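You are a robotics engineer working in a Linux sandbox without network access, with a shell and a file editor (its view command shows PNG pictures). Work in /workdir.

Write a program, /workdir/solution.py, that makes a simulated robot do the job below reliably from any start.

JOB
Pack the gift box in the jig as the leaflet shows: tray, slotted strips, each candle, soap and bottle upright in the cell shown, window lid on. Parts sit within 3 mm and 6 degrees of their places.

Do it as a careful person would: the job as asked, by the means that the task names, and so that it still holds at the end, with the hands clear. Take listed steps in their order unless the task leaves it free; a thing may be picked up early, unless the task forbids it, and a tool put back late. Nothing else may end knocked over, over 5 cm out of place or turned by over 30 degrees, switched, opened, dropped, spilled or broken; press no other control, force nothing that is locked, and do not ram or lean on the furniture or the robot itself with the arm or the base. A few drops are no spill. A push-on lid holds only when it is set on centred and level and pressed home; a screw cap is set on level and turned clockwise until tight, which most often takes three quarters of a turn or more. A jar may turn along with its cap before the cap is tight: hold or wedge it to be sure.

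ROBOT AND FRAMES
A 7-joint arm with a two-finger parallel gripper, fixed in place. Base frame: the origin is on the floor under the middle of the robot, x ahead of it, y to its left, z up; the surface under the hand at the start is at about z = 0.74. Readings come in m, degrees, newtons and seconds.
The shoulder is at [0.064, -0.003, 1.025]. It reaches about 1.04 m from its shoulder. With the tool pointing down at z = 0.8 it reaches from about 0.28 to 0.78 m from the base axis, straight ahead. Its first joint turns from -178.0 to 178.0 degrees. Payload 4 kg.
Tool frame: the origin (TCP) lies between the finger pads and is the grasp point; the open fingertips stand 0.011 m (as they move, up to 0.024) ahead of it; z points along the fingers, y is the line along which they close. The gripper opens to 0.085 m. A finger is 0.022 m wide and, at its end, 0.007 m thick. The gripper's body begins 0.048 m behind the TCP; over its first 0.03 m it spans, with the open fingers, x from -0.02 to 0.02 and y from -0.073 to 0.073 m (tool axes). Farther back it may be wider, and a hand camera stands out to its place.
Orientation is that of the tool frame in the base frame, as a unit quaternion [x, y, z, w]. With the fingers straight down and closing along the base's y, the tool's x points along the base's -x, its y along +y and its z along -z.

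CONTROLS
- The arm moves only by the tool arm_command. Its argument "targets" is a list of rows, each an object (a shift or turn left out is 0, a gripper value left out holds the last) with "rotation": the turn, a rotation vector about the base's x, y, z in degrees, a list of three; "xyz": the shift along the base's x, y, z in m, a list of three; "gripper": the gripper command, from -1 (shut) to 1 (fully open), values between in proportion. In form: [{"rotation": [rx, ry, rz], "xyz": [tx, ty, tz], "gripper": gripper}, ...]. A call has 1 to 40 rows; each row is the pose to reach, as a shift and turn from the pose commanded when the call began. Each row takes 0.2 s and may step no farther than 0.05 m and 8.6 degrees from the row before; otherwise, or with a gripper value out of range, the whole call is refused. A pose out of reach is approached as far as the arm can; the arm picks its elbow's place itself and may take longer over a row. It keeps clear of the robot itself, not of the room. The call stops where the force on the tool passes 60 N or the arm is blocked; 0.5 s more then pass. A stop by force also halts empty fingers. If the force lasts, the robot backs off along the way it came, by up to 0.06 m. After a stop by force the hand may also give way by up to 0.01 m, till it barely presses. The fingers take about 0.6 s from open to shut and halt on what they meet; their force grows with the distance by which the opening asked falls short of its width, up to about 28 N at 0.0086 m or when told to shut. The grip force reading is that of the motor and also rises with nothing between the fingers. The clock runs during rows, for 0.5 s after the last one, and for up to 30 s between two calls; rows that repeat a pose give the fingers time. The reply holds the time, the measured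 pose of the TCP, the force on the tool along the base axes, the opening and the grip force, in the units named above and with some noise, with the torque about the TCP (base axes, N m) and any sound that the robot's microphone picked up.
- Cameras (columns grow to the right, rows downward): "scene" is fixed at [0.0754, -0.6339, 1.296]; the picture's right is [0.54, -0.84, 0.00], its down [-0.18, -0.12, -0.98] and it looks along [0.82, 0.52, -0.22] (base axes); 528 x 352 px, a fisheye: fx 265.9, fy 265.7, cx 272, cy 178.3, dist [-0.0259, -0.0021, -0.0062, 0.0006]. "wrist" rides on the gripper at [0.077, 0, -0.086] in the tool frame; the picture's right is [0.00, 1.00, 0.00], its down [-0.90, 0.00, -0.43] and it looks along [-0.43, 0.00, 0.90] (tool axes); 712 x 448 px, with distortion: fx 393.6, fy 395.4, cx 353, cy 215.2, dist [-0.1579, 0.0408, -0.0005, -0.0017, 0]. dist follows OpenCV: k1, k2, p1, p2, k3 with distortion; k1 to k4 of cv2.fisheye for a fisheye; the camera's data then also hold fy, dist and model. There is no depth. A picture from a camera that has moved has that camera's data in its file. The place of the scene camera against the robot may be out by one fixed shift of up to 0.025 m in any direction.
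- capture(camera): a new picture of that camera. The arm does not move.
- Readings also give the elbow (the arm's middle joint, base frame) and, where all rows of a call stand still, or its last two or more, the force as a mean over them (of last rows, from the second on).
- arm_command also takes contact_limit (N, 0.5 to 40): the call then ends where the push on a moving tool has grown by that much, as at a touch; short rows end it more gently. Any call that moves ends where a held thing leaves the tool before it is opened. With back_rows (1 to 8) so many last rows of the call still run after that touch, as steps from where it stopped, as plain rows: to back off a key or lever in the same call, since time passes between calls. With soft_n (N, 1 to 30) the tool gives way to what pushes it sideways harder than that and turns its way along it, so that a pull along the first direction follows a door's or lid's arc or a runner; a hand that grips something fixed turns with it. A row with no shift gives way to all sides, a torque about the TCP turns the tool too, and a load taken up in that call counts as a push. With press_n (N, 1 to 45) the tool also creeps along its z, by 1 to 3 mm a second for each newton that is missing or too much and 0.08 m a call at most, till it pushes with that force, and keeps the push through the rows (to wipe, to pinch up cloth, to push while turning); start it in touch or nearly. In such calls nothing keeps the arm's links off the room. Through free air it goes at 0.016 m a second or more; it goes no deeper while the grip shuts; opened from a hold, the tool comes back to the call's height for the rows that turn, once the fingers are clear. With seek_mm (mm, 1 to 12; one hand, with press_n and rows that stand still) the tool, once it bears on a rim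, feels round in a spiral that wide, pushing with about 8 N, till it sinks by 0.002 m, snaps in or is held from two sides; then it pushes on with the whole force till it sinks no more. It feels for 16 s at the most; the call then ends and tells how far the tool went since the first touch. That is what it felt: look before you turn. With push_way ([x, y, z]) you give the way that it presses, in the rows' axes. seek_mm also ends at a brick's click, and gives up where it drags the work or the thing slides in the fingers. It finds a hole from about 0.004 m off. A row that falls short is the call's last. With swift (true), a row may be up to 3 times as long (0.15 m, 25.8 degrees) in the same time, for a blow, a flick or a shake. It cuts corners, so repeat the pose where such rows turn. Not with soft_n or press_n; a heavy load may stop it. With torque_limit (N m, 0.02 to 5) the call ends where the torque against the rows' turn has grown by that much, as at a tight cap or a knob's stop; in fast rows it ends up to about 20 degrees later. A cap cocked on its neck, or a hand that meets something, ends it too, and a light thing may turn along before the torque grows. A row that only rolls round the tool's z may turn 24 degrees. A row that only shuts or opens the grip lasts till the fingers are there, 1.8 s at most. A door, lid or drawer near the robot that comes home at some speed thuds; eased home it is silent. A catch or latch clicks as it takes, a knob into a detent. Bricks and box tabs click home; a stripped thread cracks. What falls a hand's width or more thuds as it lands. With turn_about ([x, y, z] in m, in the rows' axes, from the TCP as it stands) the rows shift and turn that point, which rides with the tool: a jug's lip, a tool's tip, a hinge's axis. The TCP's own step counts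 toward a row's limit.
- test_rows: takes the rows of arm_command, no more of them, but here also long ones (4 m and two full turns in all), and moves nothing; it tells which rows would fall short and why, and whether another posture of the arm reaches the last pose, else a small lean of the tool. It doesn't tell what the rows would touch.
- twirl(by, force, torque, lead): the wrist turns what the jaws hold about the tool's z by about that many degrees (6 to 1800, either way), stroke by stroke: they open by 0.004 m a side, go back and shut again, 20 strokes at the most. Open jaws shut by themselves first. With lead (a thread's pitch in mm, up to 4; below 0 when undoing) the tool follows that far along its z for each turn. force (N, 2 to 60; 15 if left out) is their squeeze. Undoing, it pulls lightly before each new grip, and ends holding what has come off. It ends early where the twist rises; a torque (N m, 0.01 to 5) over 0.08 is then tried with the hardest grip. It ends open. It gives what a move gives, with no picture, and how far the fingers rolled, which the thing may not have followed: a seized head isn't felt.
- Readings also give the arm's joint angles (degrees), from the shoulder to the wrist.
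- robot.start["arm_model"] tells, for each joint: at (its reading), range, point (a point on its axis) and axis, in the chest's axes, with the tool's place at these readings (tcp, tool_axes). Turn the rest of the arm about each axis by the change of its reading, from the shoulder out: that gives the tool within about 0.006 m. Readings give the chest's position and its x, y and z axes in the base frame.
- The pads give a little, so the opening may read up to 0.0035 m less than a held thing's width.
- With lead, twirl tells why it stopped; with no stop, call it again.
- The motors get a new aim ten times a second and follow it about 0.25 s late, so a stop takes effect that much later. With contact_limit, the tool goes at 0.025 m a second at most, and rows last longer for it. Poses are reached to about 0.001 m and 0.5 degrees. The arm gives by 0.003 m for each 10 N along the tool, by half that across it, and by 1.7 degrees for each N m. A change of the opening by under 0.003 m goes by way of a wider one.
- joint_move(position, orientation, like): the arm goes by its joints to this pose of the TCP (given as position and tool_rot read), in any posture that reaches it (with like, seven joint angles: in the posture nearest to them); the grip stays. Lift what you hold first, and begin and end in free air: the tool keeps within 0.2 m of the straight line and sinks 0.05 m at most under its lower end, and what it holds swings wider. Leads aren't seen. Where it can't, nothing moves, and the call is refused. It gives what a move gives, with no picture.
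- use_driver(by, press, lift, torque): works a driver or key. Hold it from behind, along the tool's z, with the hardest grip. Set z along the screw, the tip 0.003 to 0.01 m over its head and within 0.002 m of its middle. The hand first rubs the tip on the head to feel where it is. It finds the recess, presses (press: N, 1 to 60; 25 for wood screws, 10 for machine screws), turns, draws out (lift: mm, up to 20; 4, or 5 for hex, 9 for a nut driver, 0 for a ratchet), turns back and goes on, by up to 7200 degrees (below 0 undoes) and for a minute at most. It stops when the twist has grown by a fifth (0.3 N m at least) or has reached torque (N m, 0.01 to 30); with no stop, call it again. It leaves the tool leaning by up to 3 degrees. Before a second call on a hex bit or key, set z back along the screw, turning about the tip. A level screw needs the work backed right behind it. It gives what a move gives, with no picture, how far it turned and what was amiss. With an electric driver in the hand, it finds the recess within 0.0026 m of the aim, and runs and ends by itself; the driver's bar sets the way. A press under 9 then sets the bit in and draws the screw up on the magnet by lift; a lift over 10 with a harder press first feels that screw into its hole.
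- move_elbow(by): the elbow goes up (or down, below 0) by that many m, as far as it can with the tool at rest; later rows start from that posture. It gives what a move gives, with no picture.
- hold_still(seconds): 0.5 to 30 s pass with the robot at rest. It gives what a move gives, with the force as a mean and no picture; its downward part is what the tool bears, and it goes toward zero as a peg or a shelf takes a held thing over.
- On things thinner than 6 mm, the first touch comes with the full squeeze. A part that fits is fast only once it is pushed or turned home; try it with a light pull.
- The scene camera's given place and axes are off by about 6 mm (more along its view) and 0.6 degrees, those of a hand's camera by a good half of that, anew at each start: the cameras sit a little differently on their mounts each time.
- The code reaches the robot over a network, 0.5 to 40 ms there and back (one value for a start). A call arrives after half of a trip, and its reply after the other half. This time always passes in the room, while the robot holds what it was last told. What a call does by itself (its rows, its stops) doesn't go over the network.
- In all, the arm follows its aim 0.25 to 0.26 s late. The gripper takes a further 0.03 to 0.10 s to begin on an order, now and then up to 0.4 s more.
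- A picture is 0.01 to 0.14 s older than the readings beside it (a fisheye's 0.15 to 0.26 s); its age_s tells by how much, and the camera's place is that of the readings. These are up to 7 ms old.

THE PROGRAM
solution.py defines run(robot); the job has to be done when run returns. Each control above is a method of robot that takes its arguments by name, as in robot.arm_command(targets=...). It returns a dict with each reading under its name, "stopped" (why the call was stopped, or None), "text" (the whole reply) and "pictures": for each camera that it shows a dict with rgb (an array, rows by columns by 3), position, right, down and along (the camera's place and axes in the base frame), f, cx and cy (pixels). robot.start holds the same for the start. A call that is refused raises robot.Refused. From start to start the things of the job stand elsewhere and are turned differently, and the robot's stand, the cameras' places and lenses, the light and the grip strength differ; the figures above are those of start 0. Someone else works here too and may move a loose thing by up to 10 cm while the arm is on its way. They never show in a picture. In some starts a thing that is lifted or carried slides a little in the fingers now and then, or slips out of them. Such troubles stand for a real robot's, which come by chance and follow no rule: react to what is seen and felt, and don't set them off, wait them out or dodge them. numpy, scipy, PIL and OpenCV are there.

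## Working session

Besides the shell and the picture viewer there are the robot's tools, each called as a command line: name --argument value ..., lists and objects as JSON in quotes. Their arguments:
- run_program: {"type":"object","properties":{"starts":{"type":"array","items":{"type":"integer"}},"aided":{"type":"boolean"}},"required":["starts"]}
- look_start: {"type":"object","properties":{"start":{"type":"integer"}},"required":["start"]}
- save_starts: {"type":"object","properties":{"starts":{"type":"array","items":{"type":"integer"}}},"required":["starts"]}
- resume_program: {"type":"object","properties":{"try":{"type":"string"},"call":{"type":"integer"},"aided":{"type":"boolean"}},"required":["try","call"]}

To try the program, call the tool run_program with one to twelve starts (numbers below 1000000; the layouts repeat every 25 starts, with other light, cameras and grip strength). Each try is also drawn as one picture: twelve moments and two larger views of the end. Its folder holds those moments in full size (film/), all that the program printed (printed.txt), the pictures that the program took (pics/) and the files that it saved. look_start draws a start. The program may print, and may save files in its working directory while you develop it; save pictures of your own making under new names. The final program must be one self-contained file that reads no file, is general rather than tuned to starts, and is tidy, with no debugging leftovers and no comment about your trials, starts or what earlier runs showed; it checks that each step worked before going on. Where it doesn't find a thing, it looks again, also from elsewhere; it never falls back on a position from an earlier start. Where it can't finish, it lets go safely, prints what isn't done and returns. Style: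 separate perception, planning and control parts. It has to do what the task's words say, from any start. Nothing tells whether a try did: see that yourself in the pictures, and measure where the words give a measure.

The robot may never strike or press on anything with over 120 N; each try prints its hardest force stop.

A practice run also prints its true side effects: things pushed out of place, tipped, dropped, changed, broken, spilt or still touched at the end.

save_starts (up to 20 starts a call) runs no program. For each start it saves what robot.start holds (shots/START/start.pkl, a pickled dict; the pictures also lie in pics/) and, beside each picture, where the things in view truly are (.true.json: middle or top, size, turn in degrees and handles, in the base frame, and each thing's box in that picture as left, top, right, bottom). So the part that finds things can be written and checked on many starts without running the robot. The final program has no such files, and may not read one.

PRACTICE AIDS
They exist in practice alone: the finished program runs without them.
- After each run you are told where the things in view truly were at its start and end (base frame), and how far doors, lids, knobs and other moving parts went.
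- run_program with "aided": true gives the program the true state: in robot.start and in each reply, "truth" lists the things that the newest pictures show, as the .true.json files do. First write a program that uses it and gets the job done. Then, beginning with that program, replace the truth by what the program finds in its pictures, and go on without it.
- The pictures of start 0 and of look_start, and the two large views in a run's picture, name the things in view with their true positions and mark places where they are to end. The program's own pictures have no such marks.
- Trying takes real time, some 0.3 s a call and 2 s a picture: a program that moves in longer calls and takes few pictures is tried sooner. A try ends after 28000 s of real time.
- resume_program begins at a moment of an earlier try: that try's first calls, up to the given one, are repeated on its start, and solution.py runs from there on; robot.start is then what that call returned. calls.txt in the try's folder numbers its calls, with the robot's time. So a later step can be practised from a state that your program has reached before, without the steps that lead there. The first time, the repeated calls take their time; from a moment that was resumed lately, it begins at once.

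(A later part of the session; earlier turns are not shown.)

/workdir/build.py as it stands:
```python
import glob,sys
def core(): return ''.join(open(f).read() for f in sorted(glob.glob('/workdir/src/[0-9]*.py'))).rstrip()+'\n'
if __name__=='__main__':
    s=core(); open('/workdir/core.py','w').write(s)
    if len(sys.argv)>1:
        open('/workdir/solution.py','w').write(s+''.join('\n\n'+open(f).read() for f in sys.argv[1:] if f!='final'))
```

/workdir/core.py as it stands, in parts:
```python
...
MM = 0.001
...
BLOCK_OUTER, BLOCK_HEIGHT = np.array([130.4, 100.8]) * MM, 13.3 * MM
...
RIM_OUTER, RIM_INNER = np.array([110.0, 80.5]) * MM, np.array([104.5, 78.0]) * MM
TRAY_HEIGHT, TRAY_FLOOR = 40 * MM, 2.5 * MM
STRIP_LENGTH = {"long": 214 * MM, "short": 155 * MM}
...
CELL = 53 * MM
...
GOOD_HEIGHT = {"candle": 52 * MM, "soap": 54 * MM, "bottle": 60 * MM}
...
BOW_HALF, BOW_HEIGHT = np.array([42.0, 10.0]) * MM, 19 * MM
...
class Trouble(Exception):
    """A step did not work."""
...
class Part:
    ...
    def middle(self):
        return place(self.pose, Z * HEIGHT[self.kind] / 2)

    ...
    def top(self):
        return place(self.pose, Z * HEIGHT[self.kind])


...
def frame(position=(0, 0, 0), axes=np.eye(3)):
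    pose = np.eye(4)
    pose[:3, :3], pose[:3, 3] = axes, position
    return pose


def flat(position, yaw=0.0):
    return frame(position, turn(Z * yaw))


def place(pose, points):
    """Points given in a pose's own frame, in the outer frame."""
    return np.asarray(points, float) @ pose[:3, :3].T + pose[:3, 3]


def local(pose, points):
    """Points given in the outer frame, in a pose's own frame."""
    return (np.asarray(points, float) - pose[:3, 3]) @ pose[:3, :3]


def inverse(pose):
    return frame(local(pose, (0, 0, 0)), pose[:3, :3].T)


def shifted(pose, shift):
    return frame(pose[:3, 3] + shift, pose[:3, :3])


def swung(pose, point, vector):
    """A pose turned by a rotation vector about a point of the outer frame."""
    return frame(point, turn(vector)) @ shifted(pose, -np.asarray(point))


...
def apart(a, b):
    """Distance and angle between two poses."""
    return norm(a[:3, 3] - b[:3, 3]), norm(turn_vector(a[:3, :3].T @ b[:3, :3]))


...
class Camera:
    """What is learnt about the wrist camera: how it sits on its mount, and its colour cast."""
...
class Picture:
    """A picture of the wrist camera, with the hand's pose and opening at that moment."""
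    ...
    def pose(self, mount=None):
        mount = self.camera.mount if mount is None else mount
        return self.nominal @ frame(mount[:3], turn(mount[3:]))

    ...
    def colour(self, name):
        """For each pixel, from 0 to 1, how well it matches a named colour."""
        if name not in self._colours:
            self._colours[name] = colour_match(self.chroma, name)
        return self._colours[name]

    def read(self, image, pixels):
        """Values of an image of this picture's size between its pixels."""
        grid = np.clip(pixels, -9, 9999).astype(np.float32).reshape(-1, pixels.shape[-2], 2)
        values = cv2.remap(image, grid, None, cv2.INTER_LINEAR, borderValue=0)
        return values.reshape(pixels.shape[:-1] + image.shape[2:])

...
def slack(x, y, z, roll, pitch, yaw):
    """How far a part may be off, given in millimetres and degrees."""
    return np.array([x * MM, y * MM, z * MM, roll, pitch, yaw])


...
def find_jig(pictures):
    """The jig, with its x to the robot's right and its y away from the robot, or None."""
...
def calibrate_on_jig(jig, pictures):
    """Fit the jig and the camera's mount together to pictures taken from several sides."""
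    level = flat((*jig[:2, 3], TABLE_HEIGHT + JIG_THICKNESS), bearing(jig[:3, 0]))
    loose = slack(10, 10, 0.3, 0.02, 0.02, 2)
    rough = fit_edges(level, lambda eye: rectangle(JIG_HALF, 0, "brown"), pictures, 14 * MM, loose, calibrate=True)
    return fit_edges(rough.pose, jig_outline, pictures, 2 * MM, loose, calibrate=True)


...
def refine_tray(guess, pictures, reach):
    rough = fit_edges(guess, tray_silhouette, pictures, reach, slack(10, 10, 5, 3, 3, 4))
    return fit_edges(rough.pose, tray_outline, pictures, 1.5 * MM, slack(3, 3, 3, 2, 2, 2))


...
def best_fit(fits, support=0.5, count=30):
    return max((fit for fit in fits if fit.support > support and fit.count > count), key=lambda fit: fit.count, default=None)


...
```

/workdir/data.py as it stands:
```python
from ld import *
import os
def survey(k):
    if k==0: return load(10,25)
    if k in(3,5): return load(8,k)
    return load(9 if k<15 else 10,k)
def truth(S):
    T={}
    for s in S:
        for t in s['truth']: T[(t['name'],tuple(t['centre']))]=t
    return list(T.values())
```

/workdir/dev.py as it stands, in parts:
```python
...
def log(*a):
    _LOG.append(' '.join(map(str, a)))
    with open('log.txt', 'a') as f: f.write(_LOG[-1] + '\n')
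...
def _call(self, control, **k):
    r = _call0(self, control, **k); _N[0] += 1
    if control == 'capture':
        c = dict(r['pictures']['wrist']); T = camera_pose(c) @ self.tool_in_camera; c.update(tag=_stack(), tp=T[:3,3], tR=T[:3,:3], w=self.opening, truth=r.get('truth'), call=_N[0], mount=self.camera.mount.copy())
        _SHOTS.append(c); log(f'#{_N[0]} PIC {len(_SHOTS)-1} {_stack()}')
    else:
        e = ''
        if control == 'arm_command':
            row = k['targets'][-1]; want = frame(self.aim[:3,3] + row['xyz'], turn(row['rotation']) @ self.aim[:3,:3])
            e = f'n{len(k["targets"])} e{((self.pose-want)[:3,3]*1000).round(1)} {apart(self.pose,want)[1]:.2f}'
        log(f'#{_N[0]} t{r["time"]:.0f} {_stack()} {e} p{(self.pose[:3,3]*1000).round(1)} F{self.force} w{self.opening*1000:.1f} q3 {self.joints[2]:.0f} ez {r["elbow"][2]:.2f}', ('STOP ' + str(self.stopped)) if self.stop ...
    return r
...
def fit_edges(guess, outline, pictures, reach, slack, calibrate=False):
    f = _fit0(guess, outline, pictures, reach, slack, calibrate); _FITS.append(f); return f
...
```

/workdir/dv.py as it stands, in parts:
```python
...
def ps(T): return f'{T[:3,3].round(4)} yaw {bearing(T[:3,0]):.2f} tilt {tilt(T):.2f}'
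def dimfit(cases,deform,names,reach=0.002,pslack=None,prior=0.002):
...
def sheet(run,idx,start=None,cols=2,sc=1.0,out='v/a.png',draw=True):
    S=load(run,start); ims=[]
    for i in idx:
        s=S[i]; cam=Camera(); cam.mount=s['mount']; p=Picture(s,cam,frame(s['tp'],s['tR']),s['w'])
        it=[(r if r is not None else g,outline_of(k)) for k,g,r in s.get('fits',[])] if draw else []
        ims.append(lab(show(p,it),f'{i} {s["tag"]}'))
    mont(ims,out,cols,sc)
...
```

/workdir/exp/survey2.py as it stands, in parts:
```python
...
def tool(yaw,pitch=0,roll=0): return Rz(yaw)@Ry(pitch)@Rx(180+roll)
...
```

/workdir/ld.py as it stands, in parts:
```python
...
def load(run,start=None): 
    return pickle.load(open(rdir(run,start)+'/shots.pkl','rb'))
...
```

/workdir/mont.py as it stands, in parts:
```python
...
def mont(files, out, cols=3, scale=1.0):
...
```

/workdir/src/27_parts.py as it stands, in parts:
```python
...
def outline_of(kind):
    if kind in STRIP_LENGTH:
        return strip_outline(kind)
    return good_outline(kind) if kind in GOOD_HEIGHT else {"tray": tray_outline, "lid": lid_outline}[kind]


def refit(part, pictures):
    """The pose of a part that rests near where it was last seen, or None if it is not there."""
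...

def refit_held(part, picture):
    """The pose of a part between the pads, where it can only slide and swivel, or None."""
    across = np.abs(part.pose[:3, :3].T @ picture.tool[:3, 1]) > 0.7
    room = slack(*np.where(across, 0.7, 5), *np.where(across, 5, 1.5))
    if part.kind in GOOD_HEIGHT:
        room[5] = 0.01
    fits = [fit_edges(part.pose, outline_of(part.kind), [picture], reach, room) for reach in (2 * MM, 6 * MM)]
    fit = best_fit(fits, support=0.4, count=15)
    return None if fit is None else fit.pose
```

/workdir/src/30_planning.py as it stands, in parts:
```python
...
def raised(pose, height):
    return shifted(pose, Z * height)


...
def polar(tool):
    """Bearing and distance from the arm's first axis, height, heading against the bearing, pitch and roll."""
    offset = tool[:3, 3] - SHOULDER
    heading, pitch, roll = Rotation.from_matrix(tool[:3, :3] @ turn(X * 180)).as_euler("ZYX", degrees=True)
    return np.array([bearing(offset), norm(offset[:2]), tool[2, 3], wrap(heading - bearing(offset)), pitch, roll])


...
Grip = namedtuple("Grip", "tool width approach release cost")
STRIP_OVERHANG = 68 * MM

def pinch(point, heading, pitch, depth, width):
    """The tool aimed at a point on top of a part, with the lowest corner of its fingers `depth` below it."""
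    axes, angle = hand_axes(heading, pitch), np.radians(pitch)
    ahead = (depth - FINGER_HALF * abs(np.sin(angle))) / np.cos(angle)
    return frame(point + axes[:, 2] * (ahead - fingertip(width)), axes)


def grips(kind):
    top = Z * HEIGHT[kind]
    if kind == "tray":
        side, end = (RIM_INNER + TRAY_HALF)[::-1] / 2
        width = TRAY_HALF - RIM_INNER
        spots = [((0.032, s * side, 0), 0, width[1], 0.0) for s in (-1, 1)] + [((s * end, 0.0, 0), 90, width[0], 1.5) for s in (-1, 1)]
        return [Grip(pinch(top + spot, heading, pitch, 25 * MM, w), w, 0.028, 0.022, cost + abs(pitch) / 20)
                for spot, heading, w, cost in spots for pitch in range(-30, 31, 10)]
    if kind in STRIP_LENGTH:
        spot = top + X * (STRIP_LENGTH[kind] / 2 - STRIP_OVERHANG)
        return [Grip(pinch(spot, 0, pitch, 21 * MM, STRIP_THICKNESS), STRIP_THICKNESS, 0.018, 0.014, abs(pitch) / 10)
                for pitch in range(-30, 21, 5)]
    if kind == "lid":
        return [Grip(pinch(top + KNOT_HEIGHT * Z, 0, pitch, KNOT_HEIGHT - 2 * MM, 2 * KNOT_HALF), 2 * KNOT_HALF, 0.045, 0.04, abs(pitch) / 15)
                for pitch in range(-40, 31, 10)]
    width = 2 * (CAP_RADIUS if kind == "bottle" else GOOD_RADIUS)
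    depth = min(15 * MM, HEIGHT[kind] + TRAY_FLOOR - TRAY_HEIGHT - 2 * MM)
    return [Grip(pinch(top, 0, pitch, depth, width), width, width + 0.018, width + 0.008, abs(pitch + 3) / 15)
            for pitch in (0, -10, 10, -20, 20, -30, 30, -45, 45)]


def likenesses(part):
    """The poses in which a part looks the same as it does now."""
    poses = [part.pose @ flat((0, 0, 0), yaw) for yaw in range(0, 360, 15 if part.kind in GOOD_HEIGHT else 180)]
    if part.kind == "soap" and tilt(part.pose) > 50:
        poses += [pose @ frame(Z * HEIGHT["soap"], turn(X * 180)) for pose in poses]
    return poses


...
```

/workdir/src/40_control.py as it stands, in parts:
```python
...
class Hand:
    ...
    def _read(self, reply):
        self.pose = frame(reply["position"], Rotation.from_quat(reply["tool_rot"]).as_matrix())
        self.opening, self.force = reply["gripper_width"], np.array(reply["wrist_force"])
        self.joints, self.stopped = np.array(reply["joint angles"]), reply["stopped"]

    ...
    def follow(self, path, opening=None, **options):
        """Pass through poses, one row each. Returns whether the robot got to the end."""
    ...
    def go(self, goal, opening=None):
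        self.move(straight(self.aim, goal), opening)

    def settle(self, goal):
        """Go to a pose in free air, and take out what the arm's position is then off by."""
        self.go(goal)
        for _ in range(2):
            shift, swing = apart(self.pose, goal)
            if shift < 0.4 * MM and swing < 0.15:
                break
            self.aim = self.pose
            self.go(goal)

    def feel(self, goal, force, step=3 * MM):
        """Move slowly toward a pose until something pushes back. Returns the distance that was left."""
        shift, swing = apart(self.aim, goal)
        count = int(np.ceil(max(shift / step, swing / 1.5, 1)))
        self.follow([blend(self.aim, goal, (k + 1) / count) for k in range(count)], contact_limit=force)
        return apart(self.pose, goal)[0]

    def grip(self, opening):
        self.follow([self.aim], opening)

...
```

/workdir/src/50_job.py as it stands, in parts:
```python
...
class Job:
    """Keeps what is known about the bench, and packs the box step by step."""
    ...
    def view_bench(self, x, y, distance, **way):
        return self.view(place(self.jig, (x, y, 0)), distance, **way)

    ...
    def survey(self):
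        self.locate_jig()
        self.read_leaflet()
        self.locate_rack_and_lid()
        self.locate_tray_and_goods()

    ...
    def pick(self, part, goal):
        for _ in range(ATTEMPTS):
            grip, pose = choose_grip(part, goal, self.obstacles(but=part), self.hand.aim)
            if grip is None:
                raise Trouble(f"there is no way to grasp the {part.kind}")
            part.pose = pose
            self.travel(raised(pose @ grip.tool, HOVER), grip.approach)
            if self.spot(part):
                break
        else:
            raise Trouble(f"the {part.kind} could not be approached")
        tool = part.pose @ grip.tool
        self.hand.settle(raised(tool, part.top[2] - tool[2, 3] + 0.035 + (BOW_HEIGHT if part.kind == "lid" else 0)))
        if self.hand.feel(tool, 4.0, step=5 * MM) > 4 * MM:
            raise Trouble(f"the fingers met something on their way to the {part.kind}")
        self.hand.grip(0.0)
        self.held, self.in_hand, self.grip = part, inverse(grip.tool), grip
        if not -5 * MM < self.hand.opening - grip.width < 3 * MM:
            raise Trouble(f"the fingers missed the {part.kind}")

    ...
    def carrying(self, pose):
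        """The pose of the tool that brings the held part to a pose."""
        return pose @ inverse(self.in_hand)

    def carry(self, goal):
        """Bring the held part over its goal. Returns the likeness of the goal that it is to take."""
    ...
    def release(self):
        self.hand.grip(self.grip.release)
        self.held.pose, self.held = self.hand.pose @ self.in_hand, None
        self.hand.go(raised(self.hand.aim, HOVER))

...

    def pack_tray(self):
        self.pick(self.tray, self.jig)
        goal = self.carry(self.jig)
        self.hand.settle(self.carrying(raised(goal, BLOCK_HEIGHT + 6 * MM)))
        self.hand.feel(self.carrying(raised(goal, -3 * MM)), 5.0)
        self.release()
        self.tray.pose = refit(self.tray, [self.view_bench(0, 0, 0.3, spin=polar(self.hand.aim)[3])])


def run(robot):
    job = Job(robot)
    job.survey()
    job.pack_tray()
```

View /workdir/v/a.png

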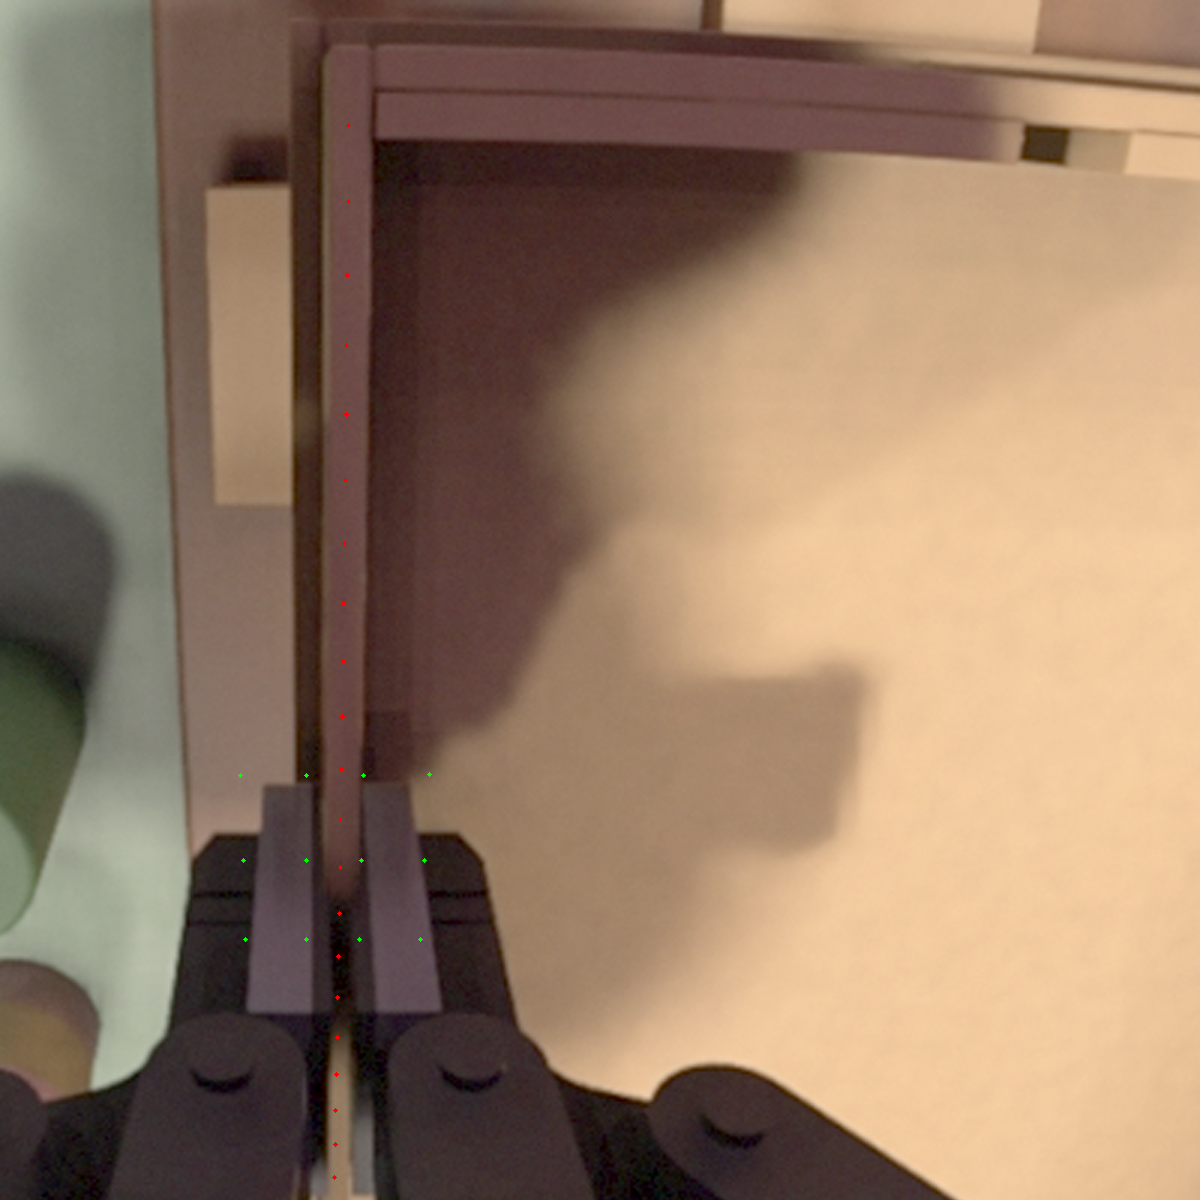

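```bash
cd /workdir && python3 - <<'EOF'
s=open('src/30_planning.py').read()
a=s.index('        side, end = (RIM_INNER'); b=s.index('    if kind in STRIP_LENGTH:\n        spot')
s=s[:a]+'''        middle, width = (RIM_OUTER + RIM_INNER) / 2, RIM_OUTER - RIM_INNER
        spots = [((RIM_OUTER[0] - OVERHANG, side * middle[1], 0), 0, width[1], 0.0) for side in (-1, 1)]
        spots += [((side * middle[0], RIM_OUTER[1] - OVERHANG, 0), 90, width[0], 1.5) for side in (-1, 1)]
        return [Grip(pinch(top + spot, heading, pitch, 18 * MM, w), w, 0.022, 0.016, cost + abs(pitch) / 15)
                for spot, heading, w, cost in spots for pitch in range(-30, 31, 10)]
'''+s[b:]
s=s.replace('STRIP_OVERHANG = 68 * MM','OVERHANG = 68 * MM  # of a wall or strip beyond the fingers, so that its end is in the picture').replace('STRIP_OVERHANG','OVERHANG')
open('src/30_planning.py','w').write(s)

s=open('src/40_control.py').read()
a=s.index('    def settle('); b=s.index('    def feel(')
s=s[:a]+'''    def settle(self, goal, within=0.6 * MM):
        """The arm wanders a little while it moves; take that out by small steps."""
        for _ in range(4):
            shift, swing = apart(self.pose, goal)
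            if shift < within and swing < 0.25:
                break
            self.aim = self.pose
            self.go(goal)
        self.aim = self.pose

'''+s[b:]
s=s.replace('''        self.opening, self.force = reply["gripper_width"], np.array(reply["wrist_force"])
''','''        self.opening, self.force, self.moment = reply["gripper_width"], np.array(reply["wrist_force"]), np.array(reply["moment"])
''')
s=s.replace('''    def grip(self, opening):''','''    def press(self, path, way, force):
        """Follow a path while pushing another way with a steady force."""
        self.follow(path, press_n=force, push_way=list(map(float, way)))
        self.aim = self.pose

    def grip(self, opening):''')
open('src/40_control.py','w').write(s)

s=open('src/27_parts.py').read()
a=s.index('def refit_held'); 
s=s[:a]+'''def refit_held(part, picture):
    """The pose of a part between the pads, where it can only slide and swivel, or None."""
    across = np.abs(part.pose[:3, :3].T @ picture.tool[:3, 1]) > 0.7
    room = slack(*np.where(across, 0.3, 4), *np.where(across, 3, 0.5))
    if part.kind in GOOD_HEIGHT:
        room[5] = 0.01

    def outline(eye):
        """In the hand's shadow, cardboard loses its colour."""
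        return [edge._replace(look="any") if edge.look == "brown" else edge for edge in outline_of(part.kind)(eye)]

    fit = best_fit([fit_edges(part.pose, outline, [picture], reach, room) for reach in (1.5 * MM, 5 * MM)], support=0.4, count=15)
    return None if fit is None else fit.pose


'''
open('src/27_parts.py','w').write(s)

s=open('src/50_job.py').read()
s=s.replace('''        self.hand.settle(raised(tool, part.top[2] - tool[2, 3] + 0.035 + (BOW_HEIGHT if part.kind == "lid" else 0)))
        if self.hand.feel(tool, 4.0, step=5 * MM) > 4 * MM:
            raise Trouble(f"the fingers met something on their way to the {part.kind}")
        self.hand.grip(0.0)
        self.held, self.in_hand, self.grip = part, inverse(grip.tool), grip
''','''        self.hand.go(raised(tool, 0.028))
        if self.hand.feel(tool, 4.0, step=5 * MM) > 5 * MM:
            raise Trouble(f"the fingers met something on their way to the {part.kind}")
        self.hand.settle(tool, 1.2 * MM)
        slip = local(tool, self.hand.pose[:3, 3]) * (1, 0, 1)
        self.hand.grip(0.0)
        self.held, self.in_hand, self.grip = part, shifted(inverse(grip.tool), -slip), grip
''')
a=s.index('    def pack_tray')
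s=s[:a]+'''    def pack_tray(self):
        self.pick(self.tray, self.jig)
        goal = self.carry(self.jig)
        above = self.carrying(raised(goal, BLOCK_HEIGHT + 5 * MM))
        self.hand.go(above)
        self.hand.settle(above)
        self.hand.feel(self.carrying(raised(goal, -3 * MM)), 6.0, step=8 * MM)
        self.release()
        self.measure_tray()

    def measure_tray(self):
        self.tray.pose = refit(self.tray, [self.view_bench(0, 0, 0.26, spin=polar(self.hand.aim)[3])])
        self.tray.pose = min(likenesses(self.tray), key=lambda pose: apart(pose, self.jig)[1])

    def pack_strip(self, strip, seat):
        self.pick(strip, self.tray.pose @ seat)
        goal = self.carry(self.tray.pose @ seat)
        along, across = goal[:3, 0], goal[:3, 1]
        dipped = raised(goal, TRAY_HEIGHT - TRAY_FLOOR - 5 * MM)
        corner = place(dipped, X * STRIP_LENGTH[strip.kind] / 2)
        tipped = self.carrying(shifted(swung(dipped, corner, across * 4.5), -along * 1.5 * MM))
        self.hand.go(raised(tipped, 9 * MM))
        self.hand.settle(raised(tipped, 9 * MM))
        self.hand.feel(tipped, 4.0, step=9 * MM)
        start = self.hand.aim
        corner = place(start @ self.in_hand, X * STRIP_LENGTH[strip.kind] / 2)
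        self.hand.press([start] * 3, along, 3.0)
        start = self.hand.aim
        self.hand.press([swung(start, corner, -across * 4.5 * share) for share in np.linspace(0, 1, 7)], along, 3.0)
        self.hand.feel(shifted(self.hand.aim, -along * 0.7 * MM - Z * 0.037), 12.0, step=5 * MM)
        self.release()
        self.measure_tray()


def run(robot):
    job = Job(robot)
    job.survey()
    job.pack_tray()
    for index, y in ((4, 0.5), (3, -0.5)):
        job.pack_strip(job.strips[index], frame((0, y * CELL, TRAY_FLOOR)))
    for index, x in ((0, -1), (1, 0), (2, 1)):
        job.pack_strip(job.strips[index], flat((x * CELL, 0, TRAY_FLOOR), 90))
'''
open('src/50_job.py','w').write(s)
s=open('dev.py').read()
s=s.replace("F{self.force} w","F{(self.force@self.pose[:3,:3]).round(1)} M{(self.moment@self.pose[:3,:3]).round(2)} w").replace(''' q3 {self.joints[2]:.0f} ez {r["elbow"][2]:.2f}',''',''' q3 {self.joints[2]:.0f}',''')
s=s.replace("('STOP ' + str(self.stopped))","('STOP ' + str(self.stopped).replace('the force on the tool changed by as much as was asked; the commanded pose now lies on the row\\'s line, as far along as the tool got','touch'))")
s=s.replace("e = f'n{len(k[\"targets\"])} e{((self.pose-want)[:3,3]*1000).round(1)}","e = f'n{len(k[\"targets\"])} e{(local(want,self.pose[:3,3])*1000).round(1)}")
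s=s.replace("_LOG.append(' '.join(map(str, a)))","_LOG.append(__import__('re').sub(r'\\[ +', '[', __import__('re').sub(r'(?<=\\S) +', ' ', ' '.join(map(str, a)))))")
open('dev.py','w').write(s)
EOF
python3 build.py dev.py && python3 -c "import solution"
```

```text
(no output)
```

run_program --starts '[1]' --aided true

```text
start 1: the program ran to its end; ended at 124 s after 92 calls; force stops 0; side effects: gift long0 is still touched; gift cross0 is still touched; picture: runs/015_start1/film.png
truly, at the start (base frame, m): kraft tray middle [0.678, -0.136, 0.766], turned -90.0 degrees; long strip middle [0.5, 0.484, 0.762], turned -88.0 degrees; long strip middle [0.533, 0.485, 0.762], turned -88.0 degrees; short strip middle [0.401, 0.481, 0.762], turned -88.0 degrees; short strip middle [0.434, 0.482, 0.762], turned -88.0 degrees; short strip middle [0.467, 0.483, 0.762], turned -88.0 degrees; green candle middle [0.429, 0.179, 0.766], turned 19.0 degrees; oil bottle middle [0.555, -0.155, 0.776], turned 165.0 degrees; pink soap middle [0.545, -0.224, 0.773], turned -89.0 degrees; green candle middle [0.484, -0.162, 0.772], turned 107.0 degrees; oil bottle middle [0.421, -0.319, 0.77], turned -131.0 degrees; pink soap middle [0.425, 0.098, 0.767], turned 98.0 degrees; green candle middle [0.373, -0.169, 0.769], turned -96.0 degrees; oil bottle middle [0.615, -0.293, 0.773], turned -20.0 degrees; pink soap middle [0.347, 0.138, 0.767], turned -63.0 degrees; green candle middle [0.494, -0.33, 0.766], turned 88.0 degrees
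truly, at the end (base frame, m): kraft tray middle [0.583, 0.146, 0.774], turned -92.0 degrees; long strip middle [0.567, 0.146, 0.794], turned -97.0 degrees; long strip middle [0.611, 0.146, 0.793], turned -93.0 degrees; short strip middle [0.579, 0.251, 0.831], turned -180.0 degrees; short strip middle [0.434, 0.482, 0.762], turned -88.0 degrees; short strip middle [0.467, 0.483, 0.762], turned -88.0 degrees; green candle middle [0.429, 0.179, 0.766], turned 19.0 degrees; oil bottle middle [0.555, -0.156, 0.776], turned 165.0 degrees; pink soap middle [0.545, -0.225, 0.773], turned -90.0 degrees; green candle middle [0.484, -0.162, 0.772], turned 107.0 degrees; oil bottle middle [0.421, -0.319, 0.77], turned -131.0 degrees; pink soap middle [0.425, 0.098, 0.767], turned 98.0 degrees; green candle middle [0.373, -0.169, 0.769], turned -96.0 degrees; oil bottle middle [0.615, -0.293, 0.773], turned -20.0 degrees; pink soap middle [0.347, 0.138, 0.767], turned -63.0 degrees; green candle middle [0.494, -0.33, 0.766], turned 88.0 degrees
OR), 90))
    ~~~~~~~~~~~~~~^^^^^^^^^^^^^^^^^^^^^^^^^^^^^^^^^^^^^^^^^^^^^^^^^^^^^^^^
  File "solution.py", line 1526, in f
    r = f0(self, *a, **k); checkpoint(f'{name}{_N[0]}'); return r
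  File "solution.py", line 1446, in pack_strip
    self.hand.go(raised(tipped, 9 * MM))
    ~~~~~~~~~~~~^^^^^^^^^^^^^^^^^^^^^^^^
  File "solution.py", line 1237, in go
    self.move(straight(self.aim, goal), opening)
    ~~~~~~~~~^^^^^^^^^^^^^^^^^^^^^^^^^^^^^^^^^^^
  File "solution.py", line 1234, in move
    raise Trouble(f"a move ended early ({self.stopped})")
<run_path>.Trouble: a move ended early (None)
```

```bash
cd /workdir && sed -n '/CHECKPOINT survey/,$p' runs/015_start1/log.txt | sed 's/pack_//' | cut -c1-190 | head -70
```

```text
CHECKPOINT survey22 22 real 52
#23 t44 tray>pick>travel n17 e[2.9 0.5 0.6] 0.25 p[757.3 -89.9 866.4] F[-0.6 0.2 -0.3] M[0.05 -0. 0.01] w22.3 q3 2 
#24 PIC 11 tray>pick>spot
    refit tray [677.7 -135.1 745.1] yaw 89.94 lean [-0.32 0.42] moved [-0.2 0.3 0.1] [1. 0. 0.] [(0.9, 97), (0.92, 210)]
#25 t45 tray>pick n3 e[1.9 1.4 1.1] 0.23 p[758.7 -91.1 817.5] F[0.2 0. 0.1] M[-0.02 0. 0.02] w22.3 q3 2 
#26 t47 tray>pick>feel n6 e[-0.2 0.7 1.7] 0.25 p[758. -93.2 788.9] F[0.9 0.1 -0.5] M[-0.02 0.01 0.01] w22.3 q3 2 
#27 t47 tray>pick>settle n1 e[-0.2 0.6 -0.9] 0.25 p[758. -93.1 791.5] F[-0.3 0.2 0.3] M[0.01 -0.03 0.01] w22.3 q3 2 
#28 t48 tray>pick>settle n1 e[0.1 -1.3 0.8] 0.35 p[756. -92.9 789.8] F[-0.9 -0.5 0.4] M[0. 0.04 -0. ] w22.3 q3 1 
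#29 t49 tray>pick>settle n1 e[0.3 0.1 -0.2] 0.40 p[757.5 -92.7 790.8] F[-0.4 0.3 0.4] M[-0.01 -0.03 0. ] w22.3 q3 2 
#30 t50 tray>pick>settle n1 e[-0.2 0. -1.8] 0.29 p[757.4 -93.1 792.4] F[-0.6 0.1 -0.5] M[-0.01 0.02 -0.01] w22.3 q3 1 
#31 t50 tray>pick>grip n1 e[0. 0.2 0.5] 0.23 p[757.6 -93.1 791.9] F[-0. 0.3 -0.3] M[0. 0. 0.01] w3.0 q3 2 
#32 t54 tray>carry>travel n14 e[1.4 1.2 1. ] 0.24 p[657.9 231.6 873.7] F[-0.5 -0.3 0.5] M[-0.06 0.01 0. ] w2.9 q3 2 
#33 PIC 12 tray>carry>inspect
    refit_held tray [578.6 188. 823.9] yaw 90.19 lean [-1.47 -0.01] moved [-1.4 0.1 -1.8] [-0. 1.3 0. ] [(0.71, 44), (0.75, 46)]
#34 t55 tray n3 e[-0.9 0.7 0.5] 0.17 p[656.6 229.3 820. ] F[0.8 -0.4 0.9] M[-0.04 -0.01 0.01] w2.9 q3 1 
#35 t56 tray>settle n1 e[0.1 -0.3 0.1] 0.17 p[655.6 230.3 820.4] F[-0.1 0. 0.1] M[-0.02 0.01 0.03] w2.9 q3 1 
#36 t57 tray>feel n3 e[0.2 1.1 -3.5] 0.44 p[657. 230.3 802.7] F[1.5 2.9 -4.1] M[0.23 -0.18 0.01] w3.1 q3 1 
#37 t59 tray>release>grip n1 e[-0. 1.2 -3.7] 0.59 p[657.1 230.1 802.9] F[-0.3 -0.8 -0.2] M[-0.01 -0.04 -0.03] w15.8 q3 1 
#38 t60 tray>release n4 e[-1.2 -1.8 -1.6] 0.50 p[654.1 229. 875.8] F[-1. -0.2 -0. ] M[0.02 -0. 0.05] w15.8 q3 1 
#39 t62 tray>measure_tray>travel n5 e[0.8 -0.3 -2. ] 0.69 p[575.7 119.1 905.3] F[0.2 -0.1 0.5] M[0. -0.04 0.02] w85.2 q3 -12 
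#40 PIC 13 tray>measure_tray
    refit tray [577.5 188.5 753.2] yaw 89.96 lean [0. -0.03] moved [0.6 0.7 0.1] [-0.6 -0.1 -0.2] [(0.0, 0), (0.64, 141)]
CHECKPOINT tray40 40 real 88
#41 t65 strip>pick>travel n12 e[-0.4 0.3 0.2] 0.53 p[531.7 524.2 858.5] F[-0.6 -0.2 -0. ] M[0.02 0.01 -0.02] w17.7 q3 1 
#42 PIC 14 strip>pick>spot
    refit long [532.7 485.2 743.6] yaw 91.58 lean [-0.02 -0.71] moved [-0.6 -0.5 0. ] [-1.1 0. -0. ] [(0.84, 129)]
#43 t66 strip>pick n3 e[1.6 0.2 -0. ] 0.22 p[531.3 525.5 811.9] F[0.1 0.1 -0.2] M[-0.01 -0. -0.01] w17.7 q3 1 
#44 t68 strip>pick>feel n6 e[0.2 -0.1 0.1] 0.22 p[531.1 524.1 783.7] F[0.9 0.1 0.1] M[0.02 0.02 -0.07] w17.7 q3 1 
#45 t69 strip>pick>grip n1 e[0.1 -0.1 -0.1] 0.00 p[531. 524.2 783.8] F[-0.2 0.2 -0.3] M[-0.02 -0. -0.03] w2.9 q3 1 
#46 t72 strip>carry>travel n13 e[0.7 -2.9 0.9] 0.30 p[601.1 228.2 870. ] F[0.1 0.1 0.2] M[-0.01 -0.06 -0. ] w2.9 q3 -2 
#47 PIC 15 strip>carry>inspect
    refit_held long [601.2 189.3 828.2] yaw 90.25 lean [-0.26 -0.39] moved [-0. 0.2 -1.7] [-0.3 0.2 0. ] [(0.74, 25), (0.74, 26)]
#48 t73 strip n2 e[0.1 -1.2 -1.1] 0.16 p[602.5 229.2 845.2] F[0.8 0.5 0.4] M[-0.04 -0.01 0.02] w2.9 q3 0 
#49 t74 strip>settle n1 e[0.1 0.8 -0.3] 0.55 p[604.5 229.2 844.4] F[0. -0.2 -1.3] M[-0. 0.01 0.02] w2.9 q3 0 
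#50 t74 strip>settle n1 e[0.8 0.2 0.4] 0.10 p[603.9 230. 843.7] F[1.4 -0.4 -0.2] M[0.01 0.02 0. ] w2.9 q3 0 
#51 t75 strip>settle n1 e[0.8 0.2 0.5] 0.50 p[603.9 230. 843.6] F[-0.6 0.4 0.4] M[0. 0.03 0. ] w2.9 q3 1 
#52 t76 strip>settle n1 e[-0.8 -0.2 -0.7] 0.19 p[603.5 228.3 844.8] F[-0.6 -0.4 -0.5] M[0.01 0.03 0.03] w2.9 q3 0 
#53 t77 strip>feel n2 e[0.7 -0.4 0.4] 0.10 p[603.3 229.9 834.7] F[-1.3 -0.5 0.4] M[0.03 -0.01 0.01] w2.9 q3 0 
#54 t78 strip>press n3 e[4.1 -0. -0.9] 0.15 p[603.7 233.2 836. ] F[-1.7 -0.2 -1.2] M[-0. -0.03 0.01] w2.9 q3 0 
#55 t80 strip>press n7 e[3. -0.1 1.4] 0.18 p[603.6 232.7 830. ] F[0.1 0.2 -1.3] M[-0.01 0.06 0.02] w2.9 q3 -2 
#56 t82 strip>feel n8 e[4. 0. -30.3] 0.61 p[603.8 233.2 823.5] F[-1.1 -0. -2. ] M[0.01 0.16 -0.01] w3.4 q3 -3 STOP stopped in row 5: touch 
#57 t82 strip>release>grip n1 e[0.3 -1.2 1.4] 0.61 p[602.6 233.6 822.1] F[0.3 1.3 0.2] M[-0.05 -0.01 -0. ] w13.8 q3 -3 
#58 t84 strip>release n4 e[-1.2 -3. 2.2] 0.61 p[600.8 232.2 896.2] F[-0.9 0.2 0.2] M[-0.01 0.01 -0. ] w13.8 q3 -3 
#59 t85 strip>measure_tray>travel n5 e[-1.7 -0.1 1. ] 0.78 p[573.7 117.9 901.6] F[0.2 1.1 1.7] M[0.07 0.01 -0.01] w85.2 q3 -12 
#60 PIC 16 strip>measure_tray
    refit tray [577.6 189.3 752.8] yaw -89.79 lean [-0.07 -0.22] moved [-0.8 0.1 -0.3] [0.2 -0.1 0.3] [(0.0, 0), (0.63, 142)]
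CHECKPOINT strip60 60 real 131
#61 t88 strip>pick>travel n12 e[-1.4 -1.2 1.5] 0.67 p[497.2 522.6 856.5] F[0.3 -0.7 0.3] M[0.05 0.01 -0. ] w18.1 q3 2 
#62 PIC 17 strip>pick>spot
    refit long [499.8 485.7 743.7] yaw 91.68 lean [0.04 -1.14] moved [0.7 0.4 -0. ] [-0.1 -0. 0. ] [(0.72, 112)]
#63 t90 strip>pick n3 e[-1.1 -0.2 1.1] 0.70 p[497.7 523.6 809.9] F[-0.3 -0. 0.5] M[0.02 -0.02 -0.04] w18.1 q3 2 
#64 t91 strip>pick>feel n6 e[-1.2 -2. 0.6] 0.62 p[495.9 523.4 782.4] F[-0.6 0.7 0.1] M[0.02 0.01 0. ] w18.1 q3 2 
#65 t92 strip>pick>settle n1 e[1.5 -0.2 -0.1] 0.44 p[497.6 526.2 783.1] F[-0.2 0.8 0.1] M[0.03 0. -0.03] w18.1 q3 2 
#66 t93 strip>pick>settle n1 e[-0.7 0.6 0.1] 0.31 p[498.5 524. 783. ] F[0.5 -1.4 0.3] M[-0.03 -0. 0.01] w18.1 q3 1 
#67 t94 strip>pick>settle n1 e[0.4 0.2 -0.2] 0.31 p[498. 525.1 783.3] F[-0.3 0.5 0.6] M[0.02 0. 0.01] w18.1 q3 1 
#68 t94 strip>pick>settle n1 e[-0.2 1. 0.8] 0.55 p[498.9 524.5 782.3] F[0.9 -0.6 -0.3] M[-0.02 0.03 0.01] w18.1 q3 2 
#69 t95 strip>pick>grip n1 e[0.1 -0.2 -0. ] 0.20 p[498.7 524.6 782.3] F[0.4 -1. 0.2] M[0.05 -0. 0.12] w3.2 q3 2 
#70 t98 strip>carry>travel n13 e[-0.6 -0.4 0.3] 0.19 p[550.4 227.4 868.5] F[0.5 0.2 0.1] M[0.02 0.02 -0.01] w3.0 q3 -0 
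#71 PIC 18 strip>carry>inspect
    refit_held long [550.7 188.9 828.7] yaw 90.19 lean [-3.2 -0.57] moved [0.3 0.1 -1.2] [-0.2 3.1 0.1] [(0.57, 20), (0.78, 28)]
#72 t100 strip n2 e[-0.2 -0.1 0. ] 0.14 p[550.2 227.1 843.7] F[0. -0.1 0.2] M[0.02 0. 0.02] w3.0 q3 0 
#73 t100 strip>feel n1 e[0.6 -0.6 0.2] 0.14 p[549.7 227.9 834.5] F[0.4 -0.7 0.1] M[-0.01 -0. -0.01] w3.0 q3 0 
#74 t102 strip>press n3 e[5.2 -0.5 -0.2] 0.10 p[549.8 232.5 834.8] F[0.3 -0.5 -0.1] M[-0.02 -0.03 0.02] w3.0 q3 0 
#75 t103 strip>press n7 e[9.1 -0.6 0.3] 0.41 p[549.2 238.1 830. ] F[-0.8 -0.7 -0.3] M[-0.02 -0.02 -0.01] w3.0 q3 -2 
#76 t105 strip>feel n8 e[1.4 0.7 -28.2] 0.62 p[549.9 237.4 821.2] F[0.6 -0.4 0.1] M[-0. 0.05 0. ] w3.0 q3 -3 STOP stopped in row 5: touch 
#77 t106 strip>release>grip n1 e[0.8 -0.2 0.1] 0.52 p[549.7 238.2 821.1] F[-0.4 0.7 -0. ] M[0.01 0.02 -0.02] w13.9 q3 -2 
#78 t107 strip>release n4 e[0.3 -1.5 0.7] 0.52 p[548.4 237.7 895.5] F[0.5 0.1 0.7] M[0.01 0.05 0.03] w13.9 q3 -3 
#79 t109 strip>measure_tray>travel n5 e[0.5 -0.3 -0.9] 0.69 p[570.1 119.6 904.1] F[0. -0. 0.8] M[-0.02 0.01 0.02] w85.1 q3 -12 
#80 PIC 19 strip>measure_tray
    refit tray [578.1 189.5 753.1] yaw -89.84 lean [-0.07 -0.27] moved [-0.2 0.5 0.3] [0. -0. -0.] [(0.0, 0), (0.61, 140)]
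```

```bash
cd /workdir && sed -n '/^#80 /,$p' runs/015_start1/log.txt | sed 's/pack_//' | cut -c1-190 | head -20; python3 -c "
from dv import *
sheet(15,[15,16,18,19],draw=False)
for i in (13,15,16,18,19): print(i,[(t['name'],t['centre'],t['yaw'],t['tilt'],t['foot_top_z']) for t in load(15)[i]['truth'] if 'tray' in t['name'] or 'long' in t['name']])
"
```

```text
#80 PIC 19 strip>measure_tray
    refit tray [578.1 189.5 753.1] yaw -89.84 lean [-0.07 -0.27] moved [-0.2 0.5 0.3] [0. -0. -0.] [(0.0, 0), (0.61, 140)]
CHECKPOINT strip80 80 real 169
#81 t112 strip>pick>travel n12 e[5. 0.3 3.6] 0.63 p[400.7 496.5 854.7] F[-0.1 0.2 0.1] M[0.05 -0.01 -0.02] w17.8 q3 -0 
#82 PIC 20 strip>pick>spot
    refit short [400.2 482.3 743.9] yaw 91.61 lean [-0.03 0.27] moved [0.4 0. -0. ] [-0.7 -0. -0. ] [(0.81, 62)]
#83 t113 strip>pick n3 e[2.9 0.9 2.2] 0.62 p[400.9 494.8 809.1] F[0.1 -0. -0.7] M[0.03 -0.01 -0.01] w17.8 q3 -0 
#84 t115 strip>pick>feel n6 e[0.7 -0.4 1.3] 0.66 p[399.6 492.5 782. ] F[0.6 -0.4 -0.2] M[-0.01 -0. 0.01] w17.8 q3 -0 
#85 t116 strip>pick>settle n1 e[-0. -0.4 -0.3] 0.30 p[399.7 491.8 783.6] F[0.5 -0.2 -0.2] M[-0. 0. 0.01] w17.8 q3 -1 
#86 t116 strip>pick>settle n1 e[0.2 1. -0.6] 0.33 p[401.1 492.1 783.9] F[-0.5 -0.1 0.1] M[-0.03 0.02 0. ] w17.8 q3 -0 
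#87 t117 strip>pick>settle n1 e[0.2 -1.2 -0. ] 0.51 p[398.9 492. 783.3] F[0.4 0.5 -0.6] M[-0.01 -0.01 -0.01] w17.8 q3 -1 
#88 t118 strip>pick>settle n1 e[0. 0.8 -0.6] 0.30 p[400.9 491.9 783.9] F[-0.7 0.2 -0.1] M[0.03 0.02 -0.03] w17.8 q3 -1 
#89 t119 strip>pick>grip n1 e[-0. 0.2 -0.2] 0.59 p[401.1 491.9 784.1] F[0.7 -0.3 -0.4] M[0.04 0.04 0.03] w2.8 q3 -0 
#90 t123 strip>carry>travel n18 e[-0.9 -4.9 -0.1] 0.87 p[586.4 247.5 870.7] F[0.1 -7.1 -1.4] M[0.27 0. 0. ] w3.2 q3 20 
#91 PIC 21 strip>carry>inspect
    refit_held short [574.3 247.9 829.3] yaw 0.78 lean [0.58 0.61] moved [-2.7 0.1 -1.4] [-0.1 0.7 0.2] [(0.9, 35), (0.9, 35)]
#92 t124 strip n2 e[0.3 -7.5 -9.1] 1.17 p[591.7 250.7 852.7] F[-2.9 -9. -11.6] M[0.39 -0.18 -0. ] w3.2 q3 21 
TROUBLE a move ended early (None) strip
Traceback (most recent call last):
  File "solution.py", line 1532, in run
13 [('kraft tray', [0.578, 0.188, 0.774], -90.0, 0, [0.754, 0.794]), ('long strip', [0.5, 0.484, 0.762], -88.0, 0, [0.744, 0.78]), ('long strip', [0.533, 0.485, 0.762], -88.0, 0, [0.744, 0.78])]
15 [('kraft tray', [0.578, 0.188, 0.774], -90.0, 0, [0.754, 0.794]), ('long strip', [0.5, 0.484, 0.762], -88.0, 0, [0.744, 0.78]), ('long strip', [0.601, 0.189, 0.848], -90.0, 1, [0.828, 0.867])]
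16 [('kraft tray', [0.578, 0.189, 0.774], -90.0, 0, [0.754, 0.794]), ('long strip', [0.5, 0.484, 0.762], -88.0, 0, [0.744, 0.78]), ('long strip', [0.603, 0.194, 0.794], -90.0, 10, [0.758, 0.831])]
18 [('kraft tray', [0.578, 0.189, 0.774], -90.0, 0, [0.754, 0.794]), ('long strip', [0.551, 0.187, 0.848], -90.0, 0, [0.83, 0.867]), ('long strip', [0.603, 0.194, 0.794], -90.0, 10, [0.758, 0.831])]
19 [('kraft tray', [0.578, 0.189, 0.774], -90.0, 0, [0.754, 0.794]), ('long strip', [0.55, 0.198, 0.794], -90.0, 10, [0.758, 0.831]), ('long strip', [0.603, 0.194, 0.794], -90.0, 10, [0.758, 0.831])]
```

View /workdir/v/a.png

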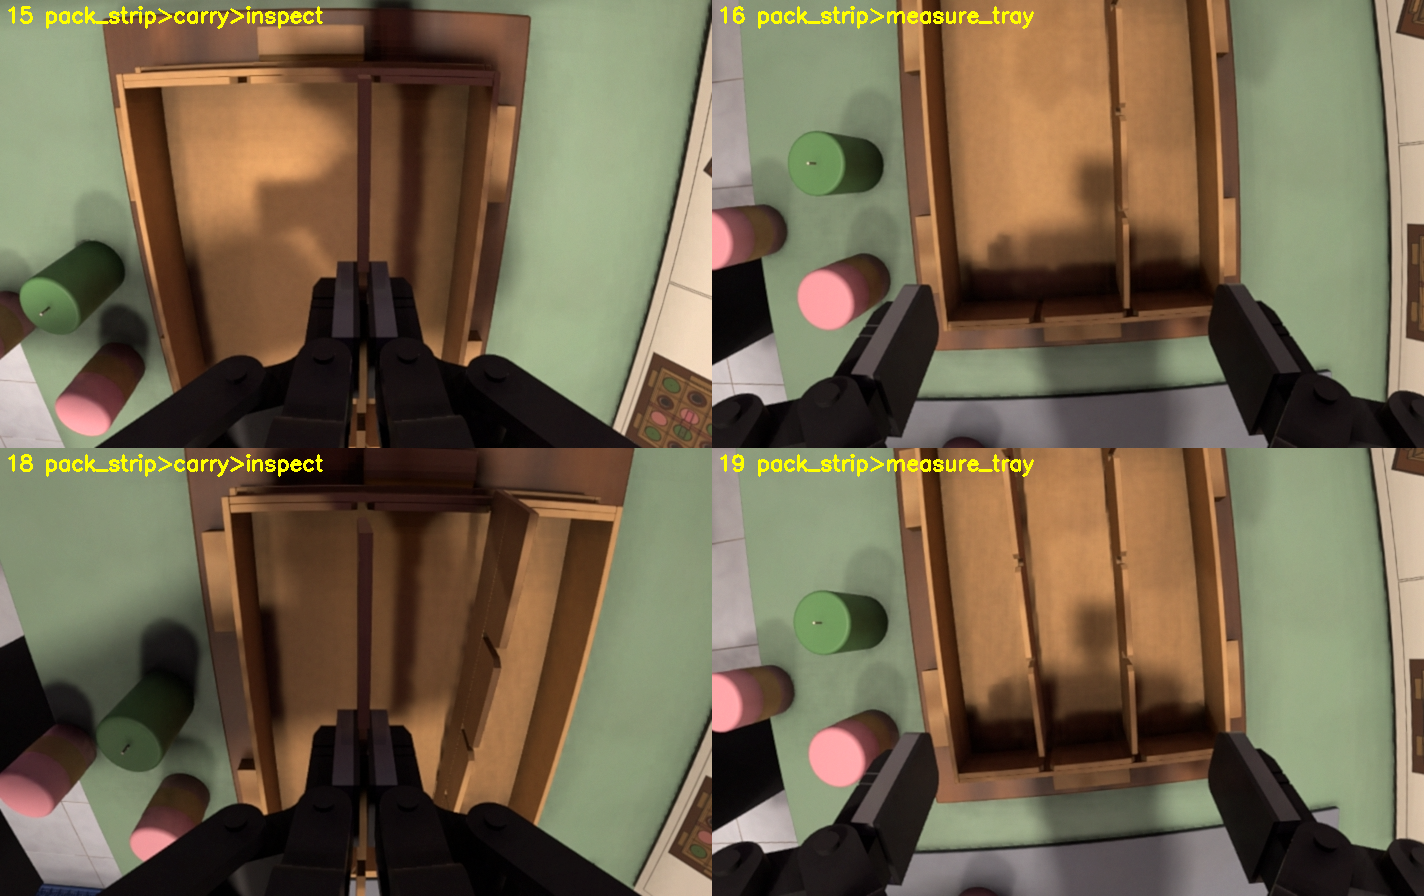

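```bash
cd /workdir && cat > t1.py <<'EOF'
from dv import *
S=load(15)
def P(i,cam):
    s=S[i]; return Picture(s,cam,frame(s['tp'],s['tR']),s['w'])
for th in (0.0125,0.014):
    core.JIG_THICKNESS=th
    cam=Camera(); ps_=[P(i,cam) for i in range(4)]
    f=calibrate_on_jig(find_jig(ps_[:1]),ps_); print(th,ps(f.pose),f.support,f.count,cam.mount)
    t=refine_tray(flat((.678,-.135,.746),90),[P(11,cam)],.004); print(' tray',ps(t.pose),t.support)
    t=refine_tray(flat((.578,.188,.754),90),[P(13,cam)],.004); print(' tray',ps(t.pose),t.support)
    if th>.013:
        def deform(own,d):
            o=own.copy(); top=own[:,2]>.005
            o[top,2]+=d[0]; o[~top,0]*=1+d[1]/.14; o[~top,1]*=1+d[2]/.11; o[top,0]*=1+d[3]/.13; o[top,1]*=1+d[4]/.1; return o
        dimfit([(f.pose,jig_outline,ps_)],deform,['bh','jx','jy','bx','by'],pslack=slack(5,5,.01,.01,.01,2))
g=lambda i,x0,x1,y0,y1,sc: cv2.resize(np.clip((S[i]['rgb'][y0:y1,x0:x1,::-1]/255)**0.6*290,0,255).astype(np.uint8),None,fx=sc,fy=sc,interpolation=cv2.INTER_CUBIC)
mont([g(18,330,560,20,260,3),g(21,240,470,0,240,3)],'v/a.png',2)
EOF
python3 t1.py
```

```text
0.0125 [0.5774 0.1884 0.7516] yaw -90.01 tilt 0.01 0.9604743083003953 729 [-0.0027 -0.0005  0.003   0.1834 -0.0339  0.0162]
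 tray [ 0.6777 -0.1351  0.7451] yaw 89.94 tilt 0.53 0.9170305676855895
 tray [0.5775 0.1885 0.7532] yaw 89.96 tilt 0.07 0.6351351351351351
0.014 [0.5775 0.188  0.753 ] yaw -89.92 tilt 0.01 0.9367429340511441 696 [-0.0017 -0.001   0.0014  0.0928 -0.114  -0.0965]
 tray [ 0.6785 -0.1344  0.7467] yaw 90.01 tilt 0.68 0.9217391304347826
 tray [0.5781 0.1888 0.7548] yaw 90.07 tilt 0.13 0.6318181818181818
bh -1.28±0.34 jx +0.02±0.10 jy +0.03±0.06 bx +0.44±0.20 by +0.30±0.13 med 0.21
```

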